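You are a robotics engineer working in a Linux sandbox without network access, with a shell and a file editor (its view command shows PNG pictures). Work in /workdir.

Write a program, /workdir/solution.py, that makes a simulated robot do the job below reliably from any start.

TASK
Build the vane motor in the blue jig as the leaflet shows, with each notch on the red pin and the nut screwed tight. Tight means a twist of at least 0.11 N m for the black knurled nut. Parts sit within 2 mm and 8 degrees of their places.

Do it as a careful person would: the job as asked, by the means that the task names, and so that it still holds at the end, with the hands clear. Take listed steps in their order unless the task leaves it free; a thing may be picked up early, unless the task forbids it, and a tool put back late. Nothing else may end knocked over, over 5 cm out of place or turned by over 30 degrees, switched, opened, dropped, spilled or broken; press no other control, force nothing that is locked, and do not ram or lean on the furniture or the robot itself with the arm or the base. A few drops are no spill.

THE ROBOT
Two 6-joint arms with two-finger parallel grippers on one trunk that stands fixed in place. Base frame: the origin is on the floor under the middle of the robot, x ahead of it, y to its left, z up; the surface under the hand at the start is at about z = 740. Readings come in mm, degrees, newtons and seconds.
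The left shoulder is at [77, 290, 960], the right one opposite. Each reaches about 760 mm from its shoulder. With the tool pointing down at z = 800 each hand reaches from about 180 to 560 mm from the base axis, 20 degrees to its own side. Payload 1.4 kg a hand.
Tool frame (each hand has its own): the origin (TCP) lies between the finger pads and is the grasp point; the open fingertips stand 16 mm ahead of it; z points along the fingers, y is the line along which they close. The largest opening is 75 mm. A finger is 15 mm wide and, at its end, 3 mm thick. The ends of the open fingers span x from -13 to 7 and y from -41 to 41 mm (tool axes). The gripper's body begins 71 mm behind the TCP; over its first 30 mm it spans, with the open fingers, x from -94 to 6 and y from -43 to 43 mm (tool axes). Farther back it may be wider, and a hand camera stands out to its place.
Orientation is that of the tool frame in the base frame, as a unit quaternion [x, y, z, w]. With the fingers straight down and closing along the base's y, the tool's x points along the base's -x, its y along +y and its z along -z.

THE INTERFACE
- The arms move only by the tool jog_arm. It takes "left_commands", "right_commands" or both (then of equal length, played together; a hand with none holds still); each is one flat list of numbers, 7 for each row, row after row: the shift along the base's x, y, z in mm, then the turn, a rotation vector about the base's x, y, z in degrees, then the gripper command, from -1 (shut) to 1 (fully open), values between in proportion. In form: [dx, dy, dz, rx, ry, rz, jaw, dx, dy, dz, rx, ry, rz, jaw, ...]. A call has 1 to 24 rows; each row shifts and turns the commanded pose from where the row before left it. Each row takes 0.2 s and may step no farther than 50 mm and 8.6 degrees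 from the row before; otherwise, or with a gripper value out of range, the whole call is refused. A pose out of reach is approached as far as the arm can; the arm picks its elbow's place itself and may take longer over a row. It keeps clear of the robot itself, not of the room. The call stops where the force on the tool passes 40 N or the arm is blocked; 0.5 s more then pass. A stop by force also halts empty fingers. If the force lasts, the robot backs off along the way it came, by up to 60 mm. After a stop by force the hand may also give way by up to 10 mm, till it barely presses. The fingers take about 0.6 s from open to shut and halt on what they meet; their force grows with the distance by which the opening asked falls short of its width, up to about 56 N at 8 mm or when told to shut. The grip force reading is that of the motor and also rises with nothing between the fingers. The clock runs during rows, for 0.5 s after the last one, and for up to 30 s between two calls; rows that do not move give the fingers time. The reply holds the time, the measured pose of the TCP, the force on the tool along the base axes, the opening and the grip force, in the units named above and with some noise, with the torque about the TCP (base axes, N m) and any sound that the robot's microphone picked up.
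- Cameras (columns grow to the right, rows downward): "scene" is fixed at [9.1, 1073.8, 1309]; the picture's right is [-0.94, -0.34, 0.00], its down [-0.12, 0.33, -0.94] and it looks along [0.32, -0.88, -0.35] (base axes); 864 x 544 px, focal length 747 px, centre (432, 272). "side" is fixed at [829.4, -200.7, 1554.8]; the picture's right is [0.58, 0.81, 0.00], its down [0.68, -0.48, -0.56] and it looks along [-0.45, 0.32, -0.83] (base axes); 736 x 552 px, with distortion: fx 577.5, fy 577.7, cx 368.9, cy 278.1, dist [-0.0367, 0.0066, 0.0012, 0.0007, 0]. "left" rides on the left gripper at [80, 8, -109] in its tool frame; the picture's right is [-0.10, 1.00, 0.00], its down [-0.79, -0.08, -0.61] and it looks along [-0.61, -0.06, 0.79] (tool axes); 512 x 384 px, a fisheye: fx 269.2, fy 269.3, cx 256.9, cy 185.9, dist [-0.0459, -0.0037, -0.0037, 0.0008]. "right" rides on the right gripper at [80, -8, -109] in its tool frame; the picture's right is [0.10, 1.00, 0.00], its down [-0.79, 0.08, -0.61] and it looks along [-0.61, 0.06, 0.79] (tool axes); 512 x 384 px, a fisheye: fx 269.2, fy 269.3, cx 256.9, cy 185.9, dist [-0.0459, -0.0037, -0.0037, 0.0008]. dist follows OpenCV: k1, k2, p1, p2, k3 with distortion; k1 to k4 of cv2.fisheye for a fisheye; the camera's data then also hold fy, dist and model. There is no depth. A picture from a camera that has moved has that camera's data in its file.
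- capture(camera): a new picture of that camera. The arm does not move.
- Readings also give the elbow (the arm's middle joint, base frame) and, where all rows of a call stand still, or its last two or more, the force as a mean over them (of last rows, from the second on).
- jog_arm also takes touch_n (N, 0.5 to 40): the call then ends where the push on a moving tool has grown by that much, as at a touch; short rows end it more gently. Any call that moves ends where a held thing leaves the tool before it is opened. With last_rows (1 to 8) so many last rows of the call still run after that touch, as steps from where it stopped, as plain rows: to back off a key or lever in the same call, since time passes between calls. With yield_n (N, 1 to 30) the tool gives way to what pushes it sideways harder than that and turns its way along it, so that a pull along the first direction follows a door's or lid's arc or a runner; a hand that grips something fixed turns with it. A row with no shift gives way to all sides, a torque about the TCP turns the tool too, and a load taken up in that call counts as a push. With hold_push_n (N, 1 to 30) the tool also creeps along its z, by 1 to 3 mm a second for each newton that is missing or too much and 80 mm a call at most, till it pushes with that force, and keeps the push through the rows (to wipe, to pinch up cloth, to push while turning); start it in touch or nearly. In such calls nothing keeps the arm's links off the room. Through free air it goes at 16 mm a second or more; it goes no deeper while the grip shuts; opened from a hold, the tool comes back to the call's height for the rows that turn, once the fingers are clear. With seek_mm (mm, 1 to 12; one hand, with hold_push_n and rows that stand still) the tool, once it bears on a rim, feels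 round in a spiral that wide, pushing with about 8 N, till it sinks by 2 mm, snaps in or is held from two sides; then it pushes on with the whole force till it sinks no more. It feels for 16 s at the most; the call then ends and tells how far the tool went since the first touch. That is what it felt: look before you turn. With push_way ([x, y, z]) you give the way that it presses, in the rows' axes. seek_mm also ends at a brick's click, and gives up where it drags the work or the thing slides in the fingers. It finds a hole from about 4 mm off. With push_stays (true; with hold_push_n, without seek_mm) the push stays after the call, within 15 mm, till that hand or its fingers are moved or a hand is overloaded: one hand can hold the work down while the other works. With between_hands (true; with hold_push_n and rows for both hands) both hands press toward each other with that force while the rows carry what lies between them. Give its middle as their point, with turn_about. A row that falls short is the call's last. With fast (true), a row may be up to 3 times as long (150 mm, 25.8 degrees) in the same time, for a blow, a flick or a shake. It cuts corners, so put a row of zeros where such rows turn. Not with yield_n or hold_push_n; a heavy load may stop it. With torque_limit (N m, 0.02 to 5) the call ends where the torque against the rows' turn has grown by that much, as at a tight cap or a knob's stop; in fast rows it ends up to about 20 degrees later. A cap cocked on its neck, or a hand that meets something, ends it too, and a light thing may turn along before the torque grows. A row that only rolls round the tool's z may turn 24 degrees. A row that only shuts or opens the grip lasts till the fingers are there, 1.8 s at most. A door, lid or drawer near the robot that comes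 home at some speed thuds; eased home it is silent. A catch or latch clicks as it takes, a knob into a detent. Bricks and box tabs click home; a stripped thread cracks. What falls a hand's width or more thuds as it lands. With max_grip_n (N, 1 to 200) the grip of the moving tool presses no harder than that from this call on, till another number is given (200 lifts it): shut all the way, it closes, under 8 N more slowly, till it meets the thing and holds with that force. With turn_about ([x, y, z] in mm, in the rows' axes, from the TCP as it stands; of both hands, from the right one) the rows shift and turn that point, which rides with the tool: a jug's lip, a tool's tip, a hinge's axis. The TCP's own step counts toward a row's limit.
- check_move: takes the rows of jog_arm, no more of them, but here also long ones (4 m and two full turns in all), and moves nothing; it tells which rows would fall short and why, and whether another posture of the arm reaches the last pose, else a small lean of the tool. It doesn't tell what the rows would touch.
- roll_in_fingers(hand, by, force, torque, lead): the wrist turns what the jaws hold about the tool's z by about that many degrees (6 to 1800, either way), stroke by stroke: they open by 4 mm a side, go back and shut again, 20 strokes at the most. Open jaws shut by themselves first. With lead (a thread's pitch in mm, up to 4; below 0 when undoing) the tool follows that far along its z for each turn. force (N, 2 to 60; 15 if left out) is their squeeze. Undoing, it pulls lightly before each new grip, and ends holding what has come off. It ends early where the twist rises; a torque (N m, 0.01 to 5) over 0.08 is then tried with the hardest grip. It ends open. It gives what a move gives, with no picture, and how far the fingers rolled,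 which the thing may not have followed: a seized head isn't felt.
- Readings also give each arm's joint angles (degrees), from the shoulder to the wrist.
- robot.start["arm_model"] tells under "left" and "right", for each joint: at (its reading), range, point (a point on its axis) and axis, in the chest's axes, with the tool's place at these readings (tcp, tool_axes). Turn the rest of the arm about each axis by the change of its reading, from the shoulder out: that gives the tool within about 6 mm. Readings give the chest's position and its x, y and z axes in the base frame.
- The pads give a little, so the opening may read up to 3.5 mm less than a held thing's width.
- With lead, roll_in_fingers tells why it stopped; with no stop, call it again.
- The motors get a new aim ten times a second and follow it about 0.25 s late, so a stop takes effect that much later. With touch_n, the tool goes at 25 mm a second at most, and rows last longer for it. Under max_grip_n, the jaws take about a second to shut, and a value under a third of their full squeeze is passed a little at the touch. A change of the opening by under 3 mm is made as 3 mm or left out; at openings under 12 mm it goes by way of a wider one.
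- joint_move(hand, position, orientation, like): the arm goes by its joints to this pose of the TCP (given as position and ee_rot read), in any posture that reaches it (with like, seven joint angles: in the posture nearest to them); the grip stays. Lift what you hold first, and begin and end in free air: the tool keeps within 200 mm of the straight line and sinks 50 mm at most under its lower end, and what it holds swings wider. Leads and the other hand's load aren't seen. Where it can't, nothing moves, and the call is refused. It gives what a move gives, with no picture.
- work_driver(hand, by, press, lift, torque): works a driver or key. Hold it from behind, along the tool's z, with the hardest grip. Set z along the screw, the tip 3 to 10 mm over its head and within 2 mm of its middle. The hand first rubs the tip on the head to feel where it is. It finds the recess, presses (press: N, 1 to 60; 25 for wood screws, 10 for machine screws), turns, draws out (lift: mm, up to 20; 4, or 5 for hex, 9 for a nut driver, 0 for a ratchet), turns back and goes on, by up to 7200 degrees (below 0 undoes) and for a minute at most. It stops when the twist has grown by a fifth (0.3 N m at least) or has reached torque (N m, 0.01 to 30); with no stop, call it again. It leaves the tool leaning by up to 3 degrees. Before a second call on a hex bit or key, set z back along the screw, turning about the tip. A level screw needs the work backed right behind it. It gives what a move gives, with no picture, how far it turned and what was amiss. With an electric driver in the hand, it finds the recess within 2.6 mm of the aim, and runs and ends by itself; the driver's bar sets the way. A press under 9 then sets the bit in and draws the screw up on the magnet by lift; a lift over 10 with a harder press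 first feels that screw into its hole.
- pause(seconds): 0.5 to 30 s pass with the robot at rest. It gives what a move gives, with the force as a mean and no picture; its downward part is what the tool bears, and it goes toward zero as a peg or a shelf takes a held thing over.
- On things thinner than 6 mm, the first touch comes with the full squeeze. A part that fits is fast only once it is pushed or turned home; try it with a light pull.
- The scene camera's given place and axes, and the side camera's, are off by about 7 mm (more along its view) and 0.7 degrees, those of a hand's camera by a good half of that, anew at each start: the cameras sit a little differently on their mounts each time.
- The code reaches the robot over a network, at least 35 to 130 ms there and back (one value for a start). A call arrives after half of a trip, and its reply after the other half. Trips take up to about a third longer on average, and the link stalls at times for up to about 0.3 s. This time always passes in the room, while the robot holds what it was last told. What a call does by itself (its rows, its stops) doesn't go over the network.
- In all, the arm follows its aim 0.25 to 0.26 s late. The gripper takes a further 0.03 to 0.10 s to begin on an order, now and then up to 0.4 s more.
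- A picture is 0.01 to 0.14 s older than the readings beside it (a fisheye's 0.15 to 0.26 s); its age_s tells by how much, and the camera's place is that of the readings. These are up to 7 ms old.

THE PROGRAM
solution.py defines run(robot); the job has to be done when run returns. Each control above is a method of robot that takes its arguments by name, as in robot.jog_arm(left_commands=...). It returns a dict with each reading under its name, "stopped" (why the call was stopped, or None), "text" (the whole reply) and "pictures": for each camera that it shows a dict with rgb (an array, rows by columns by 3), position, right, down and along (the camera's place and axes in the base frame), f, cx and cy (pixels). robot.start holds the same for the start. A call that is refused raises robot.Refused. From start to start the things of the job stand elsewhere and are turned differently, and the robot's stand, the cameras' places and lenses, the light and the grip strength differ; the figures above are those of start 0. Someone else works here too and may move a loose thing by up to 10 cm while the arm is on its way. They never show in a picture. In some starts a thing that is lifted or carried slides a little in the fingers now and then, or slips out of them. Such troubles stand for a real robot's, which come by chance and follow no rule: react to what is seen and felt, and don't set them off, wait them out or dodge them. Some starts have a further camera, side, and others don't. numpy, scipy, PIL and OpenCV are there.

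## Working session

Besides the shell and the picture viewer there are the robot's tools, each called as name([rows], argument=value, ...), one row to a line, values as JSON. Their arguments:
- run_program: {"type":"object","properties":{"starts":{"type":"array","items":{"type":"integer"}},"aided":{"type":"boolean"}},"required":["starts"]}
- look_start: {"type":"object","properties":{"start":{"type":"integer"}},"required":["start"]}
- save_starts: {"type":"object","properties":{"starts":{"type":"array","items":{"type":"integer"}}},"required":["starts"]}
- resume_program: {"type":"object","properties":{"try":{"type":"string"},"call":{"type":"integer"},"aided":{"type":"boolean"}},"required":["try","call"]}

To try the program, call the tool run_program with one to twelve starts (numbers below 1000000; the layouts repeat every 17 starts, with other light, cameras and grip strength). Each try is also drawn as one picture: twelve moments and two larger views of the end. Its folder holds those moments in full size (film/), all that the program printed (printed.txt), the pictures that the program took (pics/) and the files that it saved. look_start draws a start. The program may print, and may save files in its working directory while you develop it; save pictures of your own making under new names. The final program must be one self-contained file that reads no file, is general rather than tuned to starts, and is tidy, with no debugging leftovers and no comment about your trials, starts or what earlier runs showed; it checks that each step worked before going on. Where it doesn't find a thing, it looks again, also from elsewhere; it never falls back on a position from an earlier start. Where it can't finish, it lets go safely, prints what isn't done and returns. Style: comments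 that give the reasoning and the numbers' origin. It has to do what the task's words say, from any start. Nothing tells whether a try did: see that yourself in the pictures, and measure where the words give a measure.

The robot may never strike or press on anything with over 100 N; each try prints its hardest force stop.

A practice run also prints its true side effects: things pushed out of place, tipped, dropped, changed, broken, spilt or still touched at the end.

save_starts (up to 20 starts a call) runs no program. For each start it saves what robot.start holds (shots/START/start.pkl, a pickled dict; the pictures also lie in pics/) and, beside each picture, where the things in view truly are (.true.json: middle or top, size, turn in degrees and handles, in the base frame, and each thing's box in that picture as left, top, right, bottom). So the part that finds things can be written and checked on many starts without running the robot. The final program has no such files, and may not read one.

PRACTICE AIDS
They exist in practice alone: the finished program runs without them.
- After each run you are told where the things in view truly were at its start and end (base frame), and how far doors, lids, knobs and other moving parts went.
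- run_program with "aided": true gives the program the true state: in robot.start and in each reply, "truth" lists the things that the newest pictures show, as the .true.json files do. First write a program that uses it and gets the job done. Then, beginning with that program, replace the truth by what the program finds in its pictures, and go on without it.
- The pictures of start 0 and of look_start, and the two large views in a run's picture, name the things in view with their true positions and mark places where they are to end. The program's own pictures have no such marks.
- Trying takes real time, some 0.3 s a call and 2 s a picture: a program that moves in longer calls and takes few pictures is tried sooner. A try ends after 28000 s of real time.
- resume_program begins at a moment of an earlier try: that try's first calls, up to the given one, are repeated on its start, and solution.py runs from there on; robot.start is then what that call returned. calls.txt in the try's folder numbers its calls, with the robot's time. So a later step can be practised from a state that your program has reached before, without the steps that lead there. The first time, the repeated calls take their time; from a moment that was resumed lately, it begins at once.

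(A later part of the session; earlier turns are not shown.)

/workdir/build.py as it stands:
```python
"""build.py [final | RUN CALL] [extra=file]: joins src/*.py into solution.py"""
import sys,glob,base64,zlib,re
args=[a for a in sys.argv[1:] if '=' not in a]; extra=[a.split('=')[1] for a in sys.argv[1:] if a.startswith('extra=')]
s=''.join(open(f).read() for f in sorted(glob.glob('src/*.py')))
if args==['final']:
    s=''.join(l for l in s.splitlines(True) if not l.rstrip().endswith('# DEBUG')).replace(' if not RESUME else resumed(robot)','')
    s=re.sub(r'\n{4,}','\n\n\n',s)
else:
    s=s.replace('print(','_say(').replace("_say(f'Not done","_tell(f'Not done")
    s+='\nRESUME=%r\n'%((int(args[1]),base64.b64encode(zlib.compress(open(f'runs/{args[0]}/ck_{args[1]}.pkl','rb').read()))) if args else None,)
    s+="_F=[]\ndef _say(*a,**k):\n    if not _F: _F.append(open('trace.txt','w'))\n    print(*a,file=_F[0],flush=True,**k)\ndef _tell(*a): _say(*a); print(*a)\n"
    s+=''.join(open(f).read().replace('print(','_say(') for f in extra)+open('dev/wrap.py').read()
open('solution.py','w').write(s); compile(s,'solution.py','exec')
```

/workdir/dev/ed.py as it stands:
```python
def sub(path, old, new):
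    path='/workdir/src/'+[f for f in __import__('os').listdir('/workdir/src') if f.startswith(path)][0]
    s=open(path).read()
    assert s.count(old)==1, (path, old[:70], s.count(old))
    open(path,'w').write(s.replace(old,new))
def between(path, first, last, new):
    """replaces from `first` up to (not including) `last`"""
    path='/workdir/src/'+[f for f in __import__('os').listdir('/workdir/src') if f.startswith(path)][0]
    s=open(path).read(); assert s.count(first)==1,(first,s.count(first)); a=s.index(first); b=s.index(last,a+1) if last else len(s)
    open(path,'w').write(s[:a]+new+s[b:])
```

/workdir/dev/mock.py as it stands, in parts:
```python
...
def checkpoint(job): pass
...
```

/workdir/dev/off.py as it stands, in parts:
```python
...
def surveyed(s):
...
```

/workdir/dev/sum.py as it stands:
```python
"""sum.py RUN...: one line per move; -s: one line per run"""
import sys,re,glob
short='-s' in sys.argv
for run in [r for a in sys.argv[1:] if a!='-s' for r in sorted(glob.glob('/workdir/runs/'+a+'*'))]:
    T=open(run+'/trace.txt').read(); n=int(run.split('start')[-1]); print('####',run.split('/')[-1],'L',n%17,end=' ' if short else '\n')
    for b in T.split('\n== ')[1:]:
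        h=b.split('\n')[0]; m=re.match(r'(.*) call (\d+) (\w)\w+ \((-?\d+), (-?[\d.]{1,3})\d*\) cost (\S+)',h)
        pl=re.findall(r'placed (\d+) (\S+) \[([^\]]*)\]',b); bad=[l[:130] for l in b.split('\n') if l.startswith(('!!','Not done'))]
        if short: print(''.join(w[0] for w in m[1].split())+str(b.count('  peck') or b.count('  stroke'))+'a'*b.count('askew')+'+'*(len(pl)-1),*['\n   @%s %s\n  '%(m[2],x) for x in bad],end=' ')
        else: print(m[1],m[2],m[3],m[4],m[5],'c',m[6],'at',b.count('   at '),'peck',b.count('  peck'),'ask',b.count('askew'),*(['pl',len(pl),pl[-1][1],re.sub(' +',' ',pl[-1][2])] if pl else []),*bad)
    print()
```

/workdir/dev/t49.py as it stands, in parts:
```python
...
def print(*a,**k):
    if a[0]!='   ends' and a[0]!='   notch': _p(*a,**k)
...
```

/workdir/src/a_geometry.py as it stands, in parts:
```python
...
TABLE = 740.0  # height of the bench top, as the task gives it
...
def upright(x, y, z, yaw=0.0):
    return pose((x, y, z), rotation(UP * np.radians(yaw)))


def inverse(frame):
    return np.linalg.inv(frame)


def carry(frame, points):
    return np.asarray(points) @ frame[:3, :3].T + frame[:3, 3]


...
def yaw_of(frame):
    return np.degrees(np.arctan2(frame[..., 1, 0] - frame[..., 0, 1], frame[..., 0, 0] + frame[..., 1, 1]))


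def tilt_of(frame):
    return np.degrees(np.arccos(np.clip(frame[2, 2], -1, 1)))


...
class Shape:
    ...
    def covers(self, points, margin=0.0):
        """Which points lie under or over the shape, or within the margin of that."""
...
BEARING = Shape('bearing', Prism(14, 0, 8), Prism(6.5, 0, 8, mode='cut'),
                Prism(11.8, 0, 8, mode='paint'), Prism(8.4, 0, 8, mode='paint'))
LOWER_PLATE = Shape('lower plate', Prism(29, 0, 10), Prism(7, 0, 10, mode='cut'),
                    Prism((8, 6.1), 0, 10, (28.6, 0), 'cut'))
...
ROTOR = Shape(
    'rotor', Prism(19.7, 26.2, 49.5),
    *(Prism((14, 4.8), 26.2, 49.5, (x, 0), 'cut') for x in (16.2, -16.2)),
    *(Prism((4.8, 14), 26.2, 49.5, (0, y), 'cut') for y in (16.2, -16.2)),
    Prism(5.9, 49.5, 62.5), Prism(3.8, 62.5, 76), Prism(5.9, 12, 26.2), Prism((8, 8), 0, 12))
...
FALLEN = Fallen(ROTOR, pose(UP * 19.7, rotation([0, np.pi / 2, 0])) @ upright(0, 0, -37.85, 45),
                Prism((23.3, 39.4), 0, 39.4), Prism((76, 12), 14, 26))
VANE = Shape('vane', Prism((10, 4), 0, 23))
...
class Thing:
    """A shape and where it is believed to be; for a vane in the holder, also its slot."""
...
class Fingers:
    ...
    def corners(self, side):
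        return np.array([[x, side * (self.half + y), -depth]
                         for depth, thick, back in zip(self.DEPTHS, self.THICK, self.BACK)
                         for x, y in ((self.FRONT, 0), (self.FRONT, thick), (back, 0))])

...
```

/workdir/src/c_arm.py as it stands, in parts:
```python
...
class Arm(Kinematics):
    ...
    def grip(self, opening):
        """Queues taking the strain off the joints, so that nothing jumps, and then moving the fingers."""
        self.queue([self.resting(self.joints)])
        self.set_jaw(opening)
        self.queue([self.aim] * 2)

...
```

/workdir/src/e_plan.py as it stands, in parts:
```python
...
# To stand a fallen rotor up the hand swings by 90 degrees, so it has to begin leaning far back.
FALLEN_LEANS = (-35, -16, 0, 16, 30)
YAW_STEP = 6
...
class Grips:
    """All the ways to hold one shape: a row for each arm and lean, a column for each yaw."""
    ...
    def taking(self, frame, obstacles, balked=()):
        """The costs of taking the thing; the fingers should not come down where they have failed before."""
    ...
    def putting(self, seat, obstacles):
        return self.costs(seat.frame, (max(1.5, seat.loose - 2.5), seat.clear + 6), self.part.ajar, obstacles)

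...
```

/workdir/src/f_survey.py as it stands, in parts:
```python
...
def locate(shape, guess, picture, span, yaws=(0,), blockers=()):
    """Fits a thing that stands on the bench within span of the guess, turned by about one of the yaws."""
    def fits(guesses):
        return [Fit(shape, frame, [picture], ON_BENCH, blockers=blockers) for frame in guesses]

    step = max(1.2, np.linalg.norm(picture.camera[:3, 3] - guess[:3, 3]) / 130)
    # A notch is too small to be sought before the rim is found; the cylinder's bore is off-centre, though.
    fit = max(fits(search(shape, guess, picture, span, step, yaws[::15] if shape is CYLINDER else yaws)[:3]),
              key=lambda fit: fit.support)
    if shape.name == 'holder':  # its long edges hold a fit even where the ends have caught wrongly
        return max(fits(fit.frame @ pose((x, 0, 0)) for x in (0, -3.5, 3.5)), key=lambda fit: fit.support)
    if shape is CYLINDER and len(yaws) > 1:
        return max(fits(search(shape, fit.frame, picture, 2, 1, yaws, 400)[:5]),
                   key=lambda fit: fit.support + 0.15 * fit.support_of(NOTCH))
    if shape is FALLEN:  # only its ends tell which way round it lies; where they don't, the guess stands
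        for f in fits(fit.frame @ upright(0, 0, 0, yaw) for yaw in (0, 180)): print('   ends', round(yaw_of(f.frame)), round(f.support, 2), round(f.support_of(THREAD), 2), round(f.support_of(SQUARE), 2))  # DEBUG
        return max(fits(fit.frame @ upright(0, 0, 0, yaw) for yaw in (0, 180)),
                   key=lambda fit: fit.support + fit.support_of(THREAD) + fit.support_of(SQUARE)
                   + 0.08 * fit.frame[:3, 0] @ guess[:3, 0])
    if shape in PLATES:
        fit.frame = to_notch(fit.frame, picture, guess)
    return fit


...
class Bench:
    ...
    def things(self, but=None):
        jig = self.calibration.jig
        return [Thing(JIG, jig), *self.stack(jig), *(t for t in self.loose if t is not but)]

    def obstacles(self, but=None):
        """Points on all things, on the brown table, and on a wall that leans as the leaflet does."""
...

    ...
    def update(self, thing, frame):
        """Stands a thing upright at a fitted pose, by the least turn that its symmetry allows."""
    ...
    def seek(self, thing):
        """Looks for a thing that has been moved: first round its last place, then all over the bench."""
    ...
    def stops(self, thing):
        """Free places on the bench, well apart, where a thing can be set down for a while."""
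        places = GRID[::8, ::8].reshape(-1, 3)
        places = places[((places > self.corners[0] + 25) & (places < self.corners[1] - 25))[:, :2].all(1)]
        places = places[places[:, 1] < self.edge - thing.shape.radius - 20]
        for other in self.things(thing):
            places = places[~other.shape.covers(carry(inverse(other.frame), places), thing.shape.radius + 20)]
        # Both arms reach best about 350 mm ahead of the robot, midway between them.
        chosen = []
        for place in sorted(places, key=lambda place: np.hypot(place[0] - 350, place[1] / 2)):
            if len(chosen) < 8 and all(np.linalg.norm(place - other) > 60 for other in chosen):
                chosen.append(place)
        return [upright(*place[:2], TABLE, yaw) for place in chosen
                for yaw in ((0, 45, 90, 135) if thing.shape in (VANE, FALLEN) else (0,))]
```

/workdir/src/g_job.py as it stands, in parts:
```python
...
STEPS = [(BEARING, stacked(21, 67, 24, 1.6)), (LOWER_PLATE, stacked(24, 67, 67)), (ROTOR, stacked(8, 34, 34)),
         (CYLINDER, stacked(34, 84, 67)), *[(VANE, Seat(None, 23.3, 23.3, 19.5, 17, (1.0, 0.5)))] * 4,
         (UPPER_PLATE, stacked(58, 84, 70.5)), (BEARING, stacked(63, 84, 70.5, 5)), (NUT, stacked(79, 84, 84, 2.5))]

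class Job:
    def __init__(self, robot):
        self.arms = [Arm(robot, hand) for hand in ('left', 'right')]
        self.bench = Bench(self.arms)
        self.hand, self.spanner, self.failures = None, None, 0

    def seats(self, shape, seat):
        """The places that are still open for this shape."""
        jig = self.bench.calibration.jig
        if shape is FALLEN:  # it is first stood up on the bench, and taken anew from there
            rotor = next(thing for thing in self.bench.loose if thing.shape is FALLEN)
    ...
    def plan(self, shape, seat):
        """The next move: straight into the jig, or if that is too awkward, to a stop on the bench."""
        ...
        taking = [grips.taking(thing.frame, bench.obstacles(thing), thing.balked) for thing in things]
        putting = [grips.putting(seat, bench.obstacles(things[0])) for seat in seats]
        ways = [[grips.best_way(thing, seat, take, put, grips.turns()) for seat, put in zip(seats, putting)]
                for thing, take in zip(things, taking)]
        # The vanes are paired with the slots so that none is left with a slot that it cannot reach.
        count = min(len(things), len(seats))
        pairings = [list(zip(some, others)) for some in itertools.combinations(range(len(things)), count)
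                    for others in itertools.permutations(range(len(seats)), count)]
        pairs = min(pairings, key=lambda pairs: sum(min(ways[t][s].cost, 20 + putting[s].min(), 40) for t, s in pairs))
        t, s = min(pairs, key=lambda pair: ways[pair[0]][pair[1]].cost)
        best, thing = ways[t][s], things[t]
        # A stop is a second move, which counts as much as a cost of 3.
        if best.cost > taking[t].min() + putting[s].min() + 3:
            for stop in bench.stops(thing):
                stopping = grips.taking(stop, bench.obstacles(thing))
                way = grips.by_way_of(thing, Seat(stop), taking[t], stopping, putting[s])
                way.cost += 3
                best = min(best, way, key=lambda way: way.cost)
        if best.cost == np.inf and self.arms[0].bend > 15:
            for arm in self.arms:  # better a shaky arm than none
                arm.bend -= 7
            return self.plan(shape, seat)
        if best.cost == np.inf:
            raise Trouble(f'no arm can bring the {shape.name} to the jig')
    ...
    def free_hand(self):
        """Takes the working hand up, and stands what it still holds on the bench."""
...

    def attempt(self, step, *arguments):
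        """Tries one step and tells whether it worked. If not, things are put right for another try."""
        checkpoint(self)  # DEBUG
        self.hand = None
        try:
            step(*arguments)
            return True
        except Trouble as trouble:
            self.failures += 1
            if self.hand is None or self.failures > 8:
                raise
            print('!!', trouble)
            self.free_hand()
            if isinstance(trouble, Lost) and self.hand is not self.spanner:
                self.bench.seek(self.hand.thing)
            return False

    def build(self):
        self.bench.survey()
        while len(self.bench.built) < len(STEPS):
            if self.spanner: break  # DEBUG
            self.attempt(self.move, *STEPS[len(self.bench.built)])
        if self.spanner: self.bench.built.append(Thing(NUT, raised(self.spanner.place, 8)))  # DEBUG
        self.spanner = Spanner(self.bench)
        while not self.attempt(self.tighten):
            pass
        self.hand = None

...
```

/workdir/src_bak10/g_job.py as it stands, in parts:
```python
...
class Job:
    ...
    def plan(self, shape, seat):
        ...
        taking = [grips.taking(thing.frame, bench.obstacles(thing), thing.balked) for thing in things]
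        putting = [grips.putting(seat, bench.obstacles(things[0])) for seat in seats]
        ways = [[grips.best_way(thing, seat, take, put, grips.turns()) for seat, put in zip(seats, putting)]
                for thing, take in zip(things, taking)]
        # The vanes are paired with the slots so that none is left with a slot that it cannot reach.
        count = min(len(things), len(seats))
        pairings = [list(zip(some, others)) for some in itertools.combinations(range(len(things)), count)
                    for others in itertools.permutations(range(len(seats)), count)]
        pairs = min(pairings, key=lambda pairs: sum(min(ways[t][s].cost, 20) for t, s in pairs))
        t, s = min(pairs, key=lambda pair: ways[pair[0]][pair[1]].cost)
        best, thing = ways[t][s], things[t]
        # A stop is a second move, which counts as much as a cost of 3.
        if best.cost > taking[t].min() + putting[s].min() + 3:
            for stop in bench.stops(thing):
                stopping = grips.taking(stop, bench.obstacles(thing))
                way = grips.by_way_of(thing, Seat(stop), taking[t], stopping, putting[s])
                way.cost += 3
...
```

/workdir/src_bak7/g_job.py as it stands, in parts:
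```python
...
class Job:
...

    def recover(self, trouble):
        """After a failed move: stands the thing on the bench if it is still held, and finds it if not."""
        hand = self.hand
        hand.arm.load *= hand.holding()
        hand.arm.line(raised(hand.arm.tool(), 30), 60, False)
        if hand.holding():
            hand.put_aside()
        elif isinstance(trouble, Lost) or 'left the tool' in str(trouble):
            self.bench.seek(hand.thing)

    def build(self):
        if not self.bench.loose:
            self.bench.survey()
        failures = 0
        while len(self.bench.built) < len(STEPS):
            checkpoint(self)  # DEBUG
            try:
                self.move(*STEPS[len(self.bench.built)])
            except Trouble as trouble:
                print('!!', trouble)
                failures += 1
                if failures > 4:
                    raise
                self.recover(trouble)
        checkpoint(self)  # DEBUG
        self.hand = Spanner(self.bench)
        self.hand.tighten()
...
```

```bash
cd /workdir; cat > dev/t50.py <<'E'
exec(open('/workdir/dev/off.py').read())
rng=np.random.default_rng(int(sys.argv[1]))
for s in range(int(sys.argv[1]),17,2):
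    job=surveyed(s); b=job.bench
    for sh in (BEARING,LOWER_PLATE):
        t=[o for o in b.loose if o.shape is sh][0]; b.loose.remove(t); b.built.append(Thing(sh,STEPS[len(b.built)][1].frame))
    r=[o for o in b.loose if o.shape is ROTOR][0]; x=r.frame[:3,3].copy()
    for k in range(2):
        r.shape=FALLEN
        while True:
            a=rng.uniform(0,6.3); r.frame=upright(*(x[:2]+rng.uniform(50,110)*np.array([np.cos(a),np.sin(a)])),TABLE,rng.uniform(0,360))
            if r.frame[1,3]<b.edge-40 and not any(o.shape.covers(carry(inverse(o.frame)@r.frame,FALLEN.points),3).any() for o in b.things(r)): break
        out='%d at %s yaw %d:'%(s,r.frame[:2,3].round(),yaw_of(r.frame))
        for leg in range(4):
            for A in job.arms: A.bend=29
            t0=time.time()
            try: w=job.plan(r.shape,STEPS[2][1])
            except Trouble as e: out+=' FAIL '+str(e); break
            out+=' [%s %d c%.1f ->%s %s %ds]'%(w.arm.hand[0],w.grips.kinds[w.grip[0]][1],w.cost,w.seat.frame[:2,3].round(),'up' if tilt_of(w.seat.frame)>45 else 'jig' if w.seat.gate else 'stop',time.time()-t0)
            if w.seat.gate: break
            b.update(r,w.seat.frame)
        print(out,flush=True)
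E
export OMP_NUM_THREADS=1; (timeout 560 python3 dev/t50.py 0 > /tmp/a0.txt 2>&1 & timeout 560 python3 dev/t50.py 1 > /tmp/a1.txt 2>&1; wait); cat /tmp/a0.txt /tmp/a1.txt | cut -c1-200
```

```text
0 at [271.  87.] yaw 14: [l 0 c9.7 ->[352.  -8.] stop 5s] [l -35 c6.6 ->[366. -22.] up 4s] [l 0 c0.1 ->[492.  99.] jig 0s]
0 at [241.  79.] yaw -164: [l -16 c12.8 ->[352.  -8.] stop 4s] [l -35 c6.6 ->[366. -22.] up 6s] [l 0 c0.1 ->[492.  99.] jig 0s]
2 at [410. -40.] yaw -97: [r 0 c9.7 ->[388.   4.] stop 3s] [l -35 c6.6 ->[408.   4.] up 2s] [r 0 c1.2 ->[496. -51.] jig 0s]
2 at [354.  71.] yaw 10: [l 0 c9.7 ->[388.   4.] stop 2s] [l -35 c6.6 ->[408.   4.] up 2s] [r 0 c1.2 ->[496. -51.] jig 0s]
4 at [290. 176.] yaw -127: FAIL no arm can bring the rotor to the jig
4 at [123. 121.] yaw -23: FAIL no arm can bring the rotor to the jig
6 at [ 429. -139.] yaw 115: [r 0 c11.0 ->[ 316. -140.] stop 3s] [r -35 c6.6 ->[384.  28.] up 3s] [l 0 c0.1 ->[491.  61.] jig 0s]
6 at [ 425. -244.] yaw 140: [r 0 c9.7 ->[ 316. -140.] stop 3s] [l -35 c6.6 ->[384.  28.] up 3s] [l 0 c0.1 ->[491.  61.] jig 0s]
8 at [362.  67.] yaw -135: [l -35 c6.6 ->[342.   2.] up 5s] [l 0 c0.1 ->[444. 111.] jig 0s]
8 at [319. 209.] yaw 21: [l 0 c9.7 ->[340.  76.] stop 4s] [l -35 c6.6 ->[342.   2.] up 5s] [l 0 c0.1 ->[444. 111.] jig 0s]
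10 at [ 587. -250.] yaw 18: [r 16 c11.3 ->[ 448. -212.] stop 3s] [r -35 c6.6 ->[360.  40.] up 4s] [l -8 c1.7 ->[506.   1.] jig 0s]
10 at [ 509. -222.] yaw -118: [r -35 c7.1 ->[360.  40.] up 5s] [l -8 c1.7 ->[506.   1.] jig 0s]
12 at [527. -60.] yaw 131: [r 0 c10.3 ->[412. -68.] stop 5s] [r -35 c6.6 ->[426. -82.] up 4s] [l 0 c1.2 ->[548. 164.] jig 0s]
12 at [ 563. -107.] yaw -26: [r 30 c12.5 ->[412. -68.] stop 5s] [r -35 c6.6 ->[426. -82.] up 5s] [l 0 c1.2 ->[548. 164.] jig 0s]
14 at [430. 238.] yaw 179: [l 0 c9.7 ->[352. -20.] stop 3s] [l -35 c6.6 ->[366. -34.] up 3s] [l 0 c0.1 ->[506. 147.] jig 0s]
14 at [453. 238.] yaw -1: [l 0 c9.7 ->[352. -20.] stop 4s] [l -35 c6.6 ->[366. -34.] up 4s] [l 0 c0.1 ->[506. 147.] jig 0s]
16 at [ 452. -111.] yaw -87: [r 0 c9.7 ->[412. -80.] stop 2s] [r -35 c6.6 ->[426. -94.] up 2s] [l 0 c0.8 ->[376. 161.] jig 0s]
16 at [297. -87.] yaw -77: [r -35 c6.6 ->[426. -94.] up 2s] [l 0 c0.8 ->[376. 161.] jig 0s]
1 at [ 480. -130.] yaw 51: FAIL no arm can bring the rotor to the jig
1 at [ 652. -142.] yaw 152: FAIL no arm can bring the rotor to the jig
3 at [ 333. -241.] yaw -162: [r 0 c9.7 ->[ 352. -260.] stop 3s] [r -35 c6.6 ->[348.  76.] up 4s] [l 0 c0.1 ->[449.   3.] jig 1s]
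3 at [250. -90.] yaw 109: [r 0 c9.7 ->[ 352. -260.] stop 4s] [r -35 c6.6 ->[348.  76.] up 3s] [l 0 c0.1 ->[449.   3.] jig 0s]
5 at [397. -96.] yaw 145: [r 0 c9.7 ->[268. -32.] stop 6s] [r -35 c6.6 ->[ 378. -130.] up 6s] [l 0 c1.3 ->[390. 106.] jig 0s]
5 at [ 544. -133.] yaw -165: FAIL no arm can bring the rotor to the jig
7 at [361. 105.] yaw -10: [l 0 c9.7 ->[304. -56.] stop 5s] [l -35 c6.6 ->[366.  86.] up 4s] [l 0 c0.1 ->[462. 100.] jig 0s]
7 at [364.  96.] yaw -127: [l 0 c9.7 ->[352. 100.] stop 5s] [l -35 c6.6 ->[366.  86.] up 5s] [l 0 c0.1 ->[462. 100.] jig 0s]
9 at [ 206. -196.] yaw 101: FAIL no arm can bring the rotor to the jig
9 at [243. -11.] yaw -70: FAIL no arm can bring the rotor to the jig
11 at [ 412. -236.] yaw 173: [r 0 c9.7 ->[ 352. -224.] stop 1s] [r -35 c6.6 ->[384. 100.] up 1s] [l 0 c0.1 ->[458.  -9.] jig 0s]
11 at [ 414. -269.] yaw -147: [r 0 c9.7 ->[ 352. -224.] stop 2s] [r -35 c6.6 ->[384. 100.] up 2s] [l 0 c0.1 ->[458.  -9.] jig 0s]
13 at [600. 261.] yaw -75: FAIL no arm can bring the rotor to the jig
13 at [442. 281.] yaw 47: FAIL no arm can bring the rotor to the jig
15 at [ 359. -107.] yaw 106: [r -35 c6.6 ->[338.  66.] up 3s] [l 0 c0.1 ->[466. 112.] jig 0s]
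15 at [ 467. -183.] yaw 53: FAIL no arm can bring the rotor to the jig
```

```bash
cd /workdir; python3 - <<'E'
s=open('dev/t50.py').read()
s=s.replace("except Trouble as e: out+=' FAIL '+str(e); break","""except Trouble as e:
                G=Grips(job.arms,FALLEN); O=b.obstacles(r); S=job.seats(FALLEN,None); P=[G.putting(q,O).min() for q in S]
                out+=' FAIL take %.1f free take %.1f stops %d good seats %d'%(G.taking(r.frame,O).min(),G.taking(r.frame,O[:0]).min(),len(S)//8,np.isfinite(P).sum()); break""")
s=s.replace("for s in range(int(sys.argv[1]),17,2):","for s in range(int(sys.argv[1]),17,2):\n    rng=np.random.default_rng(s)").replace("for k in range(2):","for k in range(int(sys.argv[2])):")
s=s.replace("for leg in range(4):","for leg in range(1):")
open('dev/t50.py','w').write(s)
E
export OMP_NUM_THREADS=1; (timeout 560 python3 dev/t50.py 0 4 > /tmp/a0.txt 2>&1 & timeout 560 python3 dev/t50.py 1 4 > /tmp/a1.txt 2>&1; wait); cat /tmp/a0.txt /tmp/a1.txt | wc -l;  cat /tmp/a0.txt /tmp/a1.txt | grep -E 'FAIL|Error'| cut -c1-200
```

```text
68
4 at [246.  55.] yaw -46: FAIL take 0.1 free take 0.1 stops 4 good seats 2
4 at [126.  83.] yaw 171: FAIL take inf free take inf stops 4 good seats 2
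4 at [138. 153.] yaw -5: FAIL take inf free take inf stops 4 good seats 2
4 at [152. 191.] yaw -25: FAIL take inf free take inf stops 4 good seats 2
10 at [ 628. -205.] yaw -61: FAIL take inf free take inf stops 6 good seats 23
10 at [ 615. -123.] yaw 48: FAIL take inf free take 1.7 stops 6 good seats 23
10 at [ 664. -214.] yaw 121: FAIL take inf free take inf stops 6 good seats 23
14 at [617. 243.] yaw -74: FAIL take inf free take 3.7 stops 6 good seats 27
1 at [ 480. -130.] yaw 51: FAIL take 0.1 free take 0.1 stops 7 good seats 29
1 at [ 652. -142.] yaw 152: FAIL take inf free take inf stops 7 good seats 29
1 at [ 680. -105.] yaw -166: FAIL take inf free take inf stops 7 good seats 29
3 at [ 220. -140.] yaw -94: FAIL take inf free take inf stops 4 good seats 14
5 at [ 542. -111.] yaw 84: FAIL take inf free take 0.8 stops 8 good seats 27
9 at [151. -68.] yaw 23: FAIL take inf free take inf stops 8 good seats 25
13 at [572. 202.] yaw -68: FAIL take inf free take 1.1 stops 1 good seats 3
13 at [426. 249.] yaw 18: FAIL take 0.1 free take 0.1 stops 1 good seats 3
13 at [404. 242.] yaw -19: FAIL take 0.8 free take 0.1 stops 1 good seats 3
13 at [417. 260.] yaw 57: FAIL take 0.1 free take 0.1 stops 1 good seats 3
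15 at [537. -79.] yaw 52: FAIL take 3.5 free take 0.8 stops 5 good seats 24
```

```bash
cd /workdir; cat > /tmp/e5.py <<'E'
exec(open('/workdir/dev/ed.py').read())
sub('g',"sum(min(ways[t][s].cost, 20 + putting[s].min(), 40) for t, s in pairs))","sum(min(ways[t][s].cost, 20) for t, s in pairs))")
sub('g',"        best, thing = ways[t][s], things[t]\n","        best, thing, put = ways[t][s], things[t], putting[s] if shape is VANE else np.min(putting, axis=0)\n")
sub('g',"taking[t].min() + putting[s].min() + 3","taking[t].min() + put.min() + 3")
sub('g',"stopping, putting[s])","stopping, put)")
sub('e',"FALLEN_LEANS = (-35, -16, 0, 16, 30)","FALLEN_LEANS = (-35, -20, 0, 12, 24, 36)")
sub('f',"self.corners[0] + 25) & (places < self.corners[1] - 25)","self.corners[0] + 10) & (places < self.corners[1] - 10)")
sub('f',"places), thing.shape.radius + 20)]","places), min(thing.shape.radius + 20, 49))]")
E
python3 /tmp/e5.py
export OMP_NUM_THREADS=1; (timeout 560 python3 dev/t50.py 0 4 > /tmp/a0.txt 2>&1 & timeout 560 python3 dev/t50.py 1 4 > /tmp/a1.txt 2>&1; wait); cat /tmp/a0.txt /tmp/a1.txt | wc -l;  cat /tmp/a0.txt /tmp/a1.txt | grep -E 'FAIL|Error'| cut -c1-200; ls runs/030_start182/ck* runs/029_start174/ck*; python3 dev/sum.py 030_start182 029_start174 | cut -c1-200
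```

```text
68
4 at [126.  83.] yaw 171: FAIL take inf free take inf stops 8 good seats 12
4 at [138. 153.] yaw -5: FAIL take inf free take inf stops 8 good seats 12
4 at [152. 191.] yaw -25: FAIL take inf free take inf stops 8 good seats 12
10 at [ 628. -205.] yaw -61: FAIL take inf free take inf stops 7 good seats 23
10 at [ 615. -123.] yaw 48: FAIL take inf free take 1.8 stops 7 good seats 23
10 at [ 664. -214.] yaw 121: FAIL take inf free take inf stops 7 good seats 23
14 at [617. 243.] yaw -74: FAIL take inf free take 3.3 stops 8 good seats 36
1 at [ 652. -142.] yaw 152: FAIL take inf free take 4.7 stops 8 good seats 38
1 at [ 680. -105.] yaw -166: FAIL take inf free take inf stops 8 good seats 38
3 at [ 220. -140.] yaw -94: FAIL take inf free take inf stops 8 good seats 25
5 at [ 542. -111.] yaw 84: FAIL take inf free take 0.8 stops 8 good seats 28
9 at [151. -68.] yaw 23: FAIL take inf free take inf stops 8 good seats 23
13 at [572. 202.] yaw -68: FAIL take inf free take 1.1 stops 6 good seats 16
runs/030_start182/ck_36.pkl
runs/030_start182/ck_47.pkl
runs/030_start182/ck_57.pkl
runs/030_start182/ck_64.pkl
runs/030_start182/ck_76.pkl
#### 030_start182 L 12
bearing 36 l 0 1.0 c 0.1 at 1 peck 1 ask 0 pl 1 0.66 -0.1 -0.4 0.6 -0.6 -0.5 -0. 
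lower plate 57 l 0 1.0 c 0.1 at 1 peck 1 ask 0 pl 1 0.89  0.3 -0.2 -0.3 -0.6 0.3 -0.4
rotor 76 r 0 1.0 c 3.2 at 0 peck 0 ask 0 !! the rotor is not where it was Not done: fit the rotor, fit the cylinder, fit the vane, fit the vane, fit the vane, fit the vane, fit the upper plate, fit th

#### 029_start174 L 4
ls: cannot access 'runs/029_start174/ck*': No such file or directory
```

```bash
cd /workdir; cp -r src src_bak11; python3 build.py 030_start182 76; head -3 runs/030_start182/calls.txt | cut -c1-200
```

```text
1 2.6 s jog_arm
2 5.0 s jog_arm
3 5.2 s capture
```

resume_program(try="030_start182", call=76, aided=true)

```text
start 182: the program ran to its end; ended at 1079 s after 503 calls; force stops 0; side effects: none; picture: runs/031_start182/film.png
truly, at the start (base frame, mm): ball bearing middle [390.0, 91.0, 744.0], turned 92.0 degrees; bronze end plate middle [449.0, 272.0, 745.0], turned -91.0 degrees; ball bearing middle [396.0, -88.0, 744.0], turned -131.0 degrees; bronze end plate middle [444.0, 162.0, 745.0], turned 116.0 degrees; dark motor cylinder middle [628.0, 179.0, 752.0], turned 109.0 degrees; slotted rotor middle [485.0, -170.0, 778.0], turned -29.0 degrees; fibre vane middle [493.0, 14.0, 755.0], turned -85.0 degrees; fibre vane middle [459.0, 11.0, 755.0], turned -85.0 degrees; fibre vane middle [425.0, 8.0, 755.0], turned -85.0 degrees; fibre vane middle [391.0, 5.0, 755.0], turned -85.0 degrees; black knurled nut middle [639.0, 29.0, 748.0], turned 23.0 degrees; yellow-taped bundle middle [235.0, -430.0, 758.0], turned -179.0 degrees; red-taped bundle middle [165.0, -430.0, 758.0], turned -180.0 degrees; blue-taped bundle middle [95.0, -430.0, 758.0], turned 179.0 degrees; nylon parts holder middle [471.0, 12.0, 756.0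], turned 95.0 degrees; brown tube carton left top flap middle [-50.0, -447.0, 748.0], turned to 0.0 degrees (shut 90.0, open 0.0)
truly, at the end (base frame, mm): ball bearing middle [550.0, 150.0, 765.0], turned -177.0 degrees; bronze end plate middle [550.0, 150.0, 769.0], turned -90.0 degrees; ball bearing middle [550.0, 150.0, 807.0], turned -39.0 degrees; bronze end plate middle [550.0, 150.0, 803.0], turned -89.0 degrees; dark motor cylinder middle [551.0, 150.0, 786.0], turned -90.0 degrees; slotted rotor middle [550.0, 150.0, 786.0], turned 86.0 degrees; fibre vane middle [565.0, 149.0, 785.0], turned -3.0 degrees; fibre vane middle [549.0, 135.0, 785.0], turned -94.0 degrees; fibre vane middle [534.0, 151.0, 785.0], turned -3.0 degrees; fibre vane middle [551.0, 165.0, 785.0], turned 86.0 degrees; black knurled nut middle [550.0, 150.0, 819.0], turned -46.0 degrees; yellow-taped bundle middle [235.0, -430.0, 758.0], turned -179.0 degrees; red-taped bundle middle [165.0, -430.0, 758.0], turned -180.0 degrees; blue-taped bundle middle [95.0, -430.0, 758.0], turned 179.0 degrees; brown tube carton left top flap middle [-50.0, -447.0, 748.0], turned to 0.0 degrees (shut 90.0, open 0.0); brown tube carton front bottom flap middle [-90.0, -269.0, 742.0], turned to 0.0 degrees (shut 90.0, open 0.0)
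truly, parts that move: brown tube carton left top flap turns from 90 (shut) to 0 (open) degrees: 0 at the start, 0 to 0 on the way, 0 at the end; brown tube carton front bottom flap turns from 90 (shut) to 0 (open) degrees: 0 at the start, 0 to 0 on the way, 0 at the end; brown tube carton left wall turns from 90 (shut) to 0 (open) degrees: 2 at the start, 2 to 2 on the way, 2 at the end
calls 503 cpu 106
```

```bash
cd /workdir; sed -n 1,75p runs/031_start182/trace.txt | cut -c1-170; python3 dev/sum.py -s 031
```

```text
== rotor call 76 right (0, 1.0) cost 3.2 at [ 490. -165.] to [388.  76. 740.] yaws [-4, -66]
   check rotor 190 0.08 [-15.1  -4.9  -0.1  -0.   -0.   61.4] z 739.9 notch 0.0
!! the rotor is not where it was
     rotor [440.5 -33.5] 0.37 [(0.36, 62), (0.27, 62)] 0.19
     rotor [367. -26.] 0.35 [(0.32, 4), (0.19, 80)] 0.11
     rotor [401.5 -35. ] 0.31 [(0.32, 47), (0.22, 84)] 0.08
   ends 46 0.78 0.7 0.65
   ends -136 0.81 0.68 0.67
   ends 46 0.66 0.8 0.72
   ends -134 0.64 0.6 0.51
   ends 46 0.78 0.7 0.65
   ends -136 0.8 0.68 0.67
   ends 46 0.81 0.78 0.68
   ends -134 0.64 0.6 0.51
   ends 44 0.84 0.53 0.0
   ends -135 0.79 0.0 0.38
    fallen rotor [ 442. -209.] 1.17 [(0.78, 46), (0.66, 46)] 1.16
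   ends 101 0.49 0.0 0.4
   ends -79 0.49 0.19 0.0
   ends 81 0.46 0.5 0.26
   ends -101 0.42 0.31 0.4
   ends 103 0.46 0.0 0.0
   ends -78 0.49 0.33 0.0
   ends 111 0.43 0.22 0.62
   ends -66 0.42 0.27 0.26
   ends 101 0.0 0.0 0.0
   ends -79 0.0 0.0 0.0
    fallen rotor [ 247.  -336.5] 0.91 [(0.49, 101), (0.46, 81)] 0.02
   ends 159 0.35 0.15 0.28
   ends -21 0.36 0.33 0.12
   ends 23 0.36 0.32 0.22
   ends -156 0.31 0.38 0.0
   ends -21 0.36 0.33 0.12
   ends 159 0.35 0.15 0.31
   ends -14 0.29 0.15 0.2
   ends 167 0.26 0.3 0.15
   ends -21 0.0 0.0 0.0
   ends 159 0.0 0.0 0.0
    fallen rotor [373.    2.5] 0.89 [(0.36, -21), (0.36, 23)] -0.39
== rotor call 88 right (0, 1.0) cost 9.7 at [ 437. -209.] to [ 388. -152.  740.] yaws [46, 90]
   ends 45 0.79 0.78 0.59
   ends -135 0.62 0.0 0.16
   check rotor 163 0.79 [-0.2 -2.3  2.5  0.  -0.  -0.2] z 742.5 notch 0.29
   ends 45 0.67 0.68 0.87
   ends -137 0.54 0.35 0.42
   check rotor 202 0.67 [ 1.   0.8 -1.5 -0.   0.7 -0.2] z 741.0 notch 0.38
   at [-1.   1.1 -3.3] [-0.2  0.5  0.1]
   at [-0.2  0.4 -0.4] [-0.1  0.1  0.1]
   gripped 39.4 59.8
   held 167 0.63 [-1.   0.2 -0.6 -1.1  0.2  0.4] total [-1.5  0.2 -0.9 -0.9  0.1  0.4]  0.63
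  set down [-0.2 -0.6  1.9 -0.3  0.  -0.1] [-1.8, -1.7, 7.0] [ 27.  38. 106.  38.  86. -62.]
== rotor call 101 right (-35, -1.9166666666666665) cost 6.6 at [ 388. -153.] to [408.  88. 778.] yaws [90, 0]
   check bearing 212 0.42 [ 1.1  1.2 -0.6  0.   0.   0. ] z 739.4 notch 0.62
   ends 90 0.85 0.82 0.89
   ends -88 0.64 0.1 0.57
   check rotor 159 0.85 [-0.3 -1.   3.2  0.4 -0.   0.5] z 745.2 notch 0.7
   ends 90 0.8 0.78 0.9
   ends -91 0.62 0.29 0.37
   check rotor 170 0.8 [ 0.3  1.5 -1.2  0.3 -0.  -0. ] z 744.0 notch 0.44
   at [ 0.2 -1.3  0.4] [ 0.  -0.1 -0.1]
   gripped 39.4 59.6
   held 151 0.71 [ 0.  -0.  -0.1 -0.2 -0.1  0.2] total [-0.5 -0.   0.  -0.1 -0.1 -0.2]  0.71
  set down [ 2.8  0.2  2.1  0.2 -1.1 -0.6] [-2.2, -4.3, 3.1] [ 59.  46. 100.   1. 132.  45.]
== rotor call 113 left (0, 1.0) cost 0.1 at [392.  89.] to [546. 158. 748.] yaws [-40, 97]
   check holder 429 0.94 [ 0.2  0.8  0.4  0.1 -0.2  0.2] z 739.9 notch 0.91
   notch 0.0 0.56 before 1.0
   check upper plate 182 0.94 [ 0.3  0.7  0.4  0.1 -0.2 -1. ] z 740.2 notch 0.4
   check rotor 170 0.85 [-1.1 -7.2 -0.4  0.1  0.1  7.1] z 741.3 notch 0.69
   check rotor 241 0.8 [-0.1 -0.6 -0.7 -0.  -0.3  0.6] z 740.6 notch 0.76
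   at [-1.1 -0.1 -1.6] [-0.1  0.1 -0.1]
   gripped 39.1 60.0
   held 215 0.67 [ 0.1 -0.1  0.3  0.5 -0.1 -1.3] total [-1.3 -0.1 -1.   0.3 -0.2 -1.3]  0.67
   held 215 0.69 [-0.2 -0.  -0.1  0.  -0.5 -0. ] total [-1.5 -0.2 -1.1  0.4 -0.8 -1.4]  0.64
   jig 433 0.82 [ 0.9 -1.   1.4  0.2 -0.4  0.2] tilt 0.48
   held 213 0.74 [-0.1 -0.1 -0.1  0.1 -0.5 -0.3] total [-1.4 -0.2 -1.2  0.5 -0.7 -1.6]  0.7
#### 031_start182 L 12 r0 r0 r1 c0 c1 v5 v2+ v7+ 
   @237 !! adrift 249 [ -1.9  -1.1 -12.2   0.    0.8  -0.5] [16. 58. 51. 53. 92. 13.]
   v1 up2 b0 
   @320 !! the bearing is not where it was
   b0 b0 b1a n1+ s15 
```

```bash
cd /workdir; cat > /tmp/e6.py <<'E'
exec(open('/workdir/dev/ed.py').read())
between('g','    def attempt(self','    def build(self','''    def recover(self, trouble):
        """Puts things right for another try of the step that went wrong."""
        self.failures += 1
        if self.hand is None or self.failures > PATIENCE:
            raise trouble
        print(f'Trying again, because {trouble}.')
        print('!!', trouble)  # DEBUG
        try:
            self.free_hand()
        except Trouble as further:
            return self.recover(further)
        if isinstance(trouble, Lost) and self.hand is not self.spanner:
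            self.bench.seek(self.hand.thing)

    def attempt(self, step, *arguments):
        """Tries one step and tells whether it worked."""
        checkpoint(self)  # DEBUG
        self.hand = None
        try:
            step(*arguments)
        except Trouble as trouble:
            self.recover(trouble)
            return False
        return True

''')
sub('g','''

class Job:''','''PATIENCE = 12  # mishaps in one job, after which it is given up


class Job:''')
sub('f',"        for f in fits(fit.frame @ upright(0, 0, 0, yaw) for yaw in (0, 180)): print(","        for f in fits(fit.frame @ upright(0, 0, 0, yaw) for yaw in (0, 180) if span in (10, 16)): print(")
E
python3 /tmp/e6.py; grep -n -B4 -A3 'PATIENCE =' src/g_job.py | cut -c1-150; python3 build.py
```

```text
383-# those are let go once they are guided, and slide the rest of the way.
384-STEPS = [(BEARING, stacked(21, 67, 24, 1.6)), (LOWER_PLATE, stacked(24, 67, 67)), (ROTOR, stacked(8, 34, 34)),
385-         (CYLINDER, stacked(34, 84, 67)), *[(VANE, Seat(None, 23.3, 23.3, 19.5, 17, (1.0, 0.5)))] * 4,
386-         (UPPER_PLATE, stacked(58, 84, 70.5)), (BEARING, stacked(63, 84, 70.5, 5)), (NUT, stacked(79, 84, 84, 2.5))]
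387:PATIENCE = 12  # mishaps in one job, after which it is given up
388-
389-
390-class Job:
```

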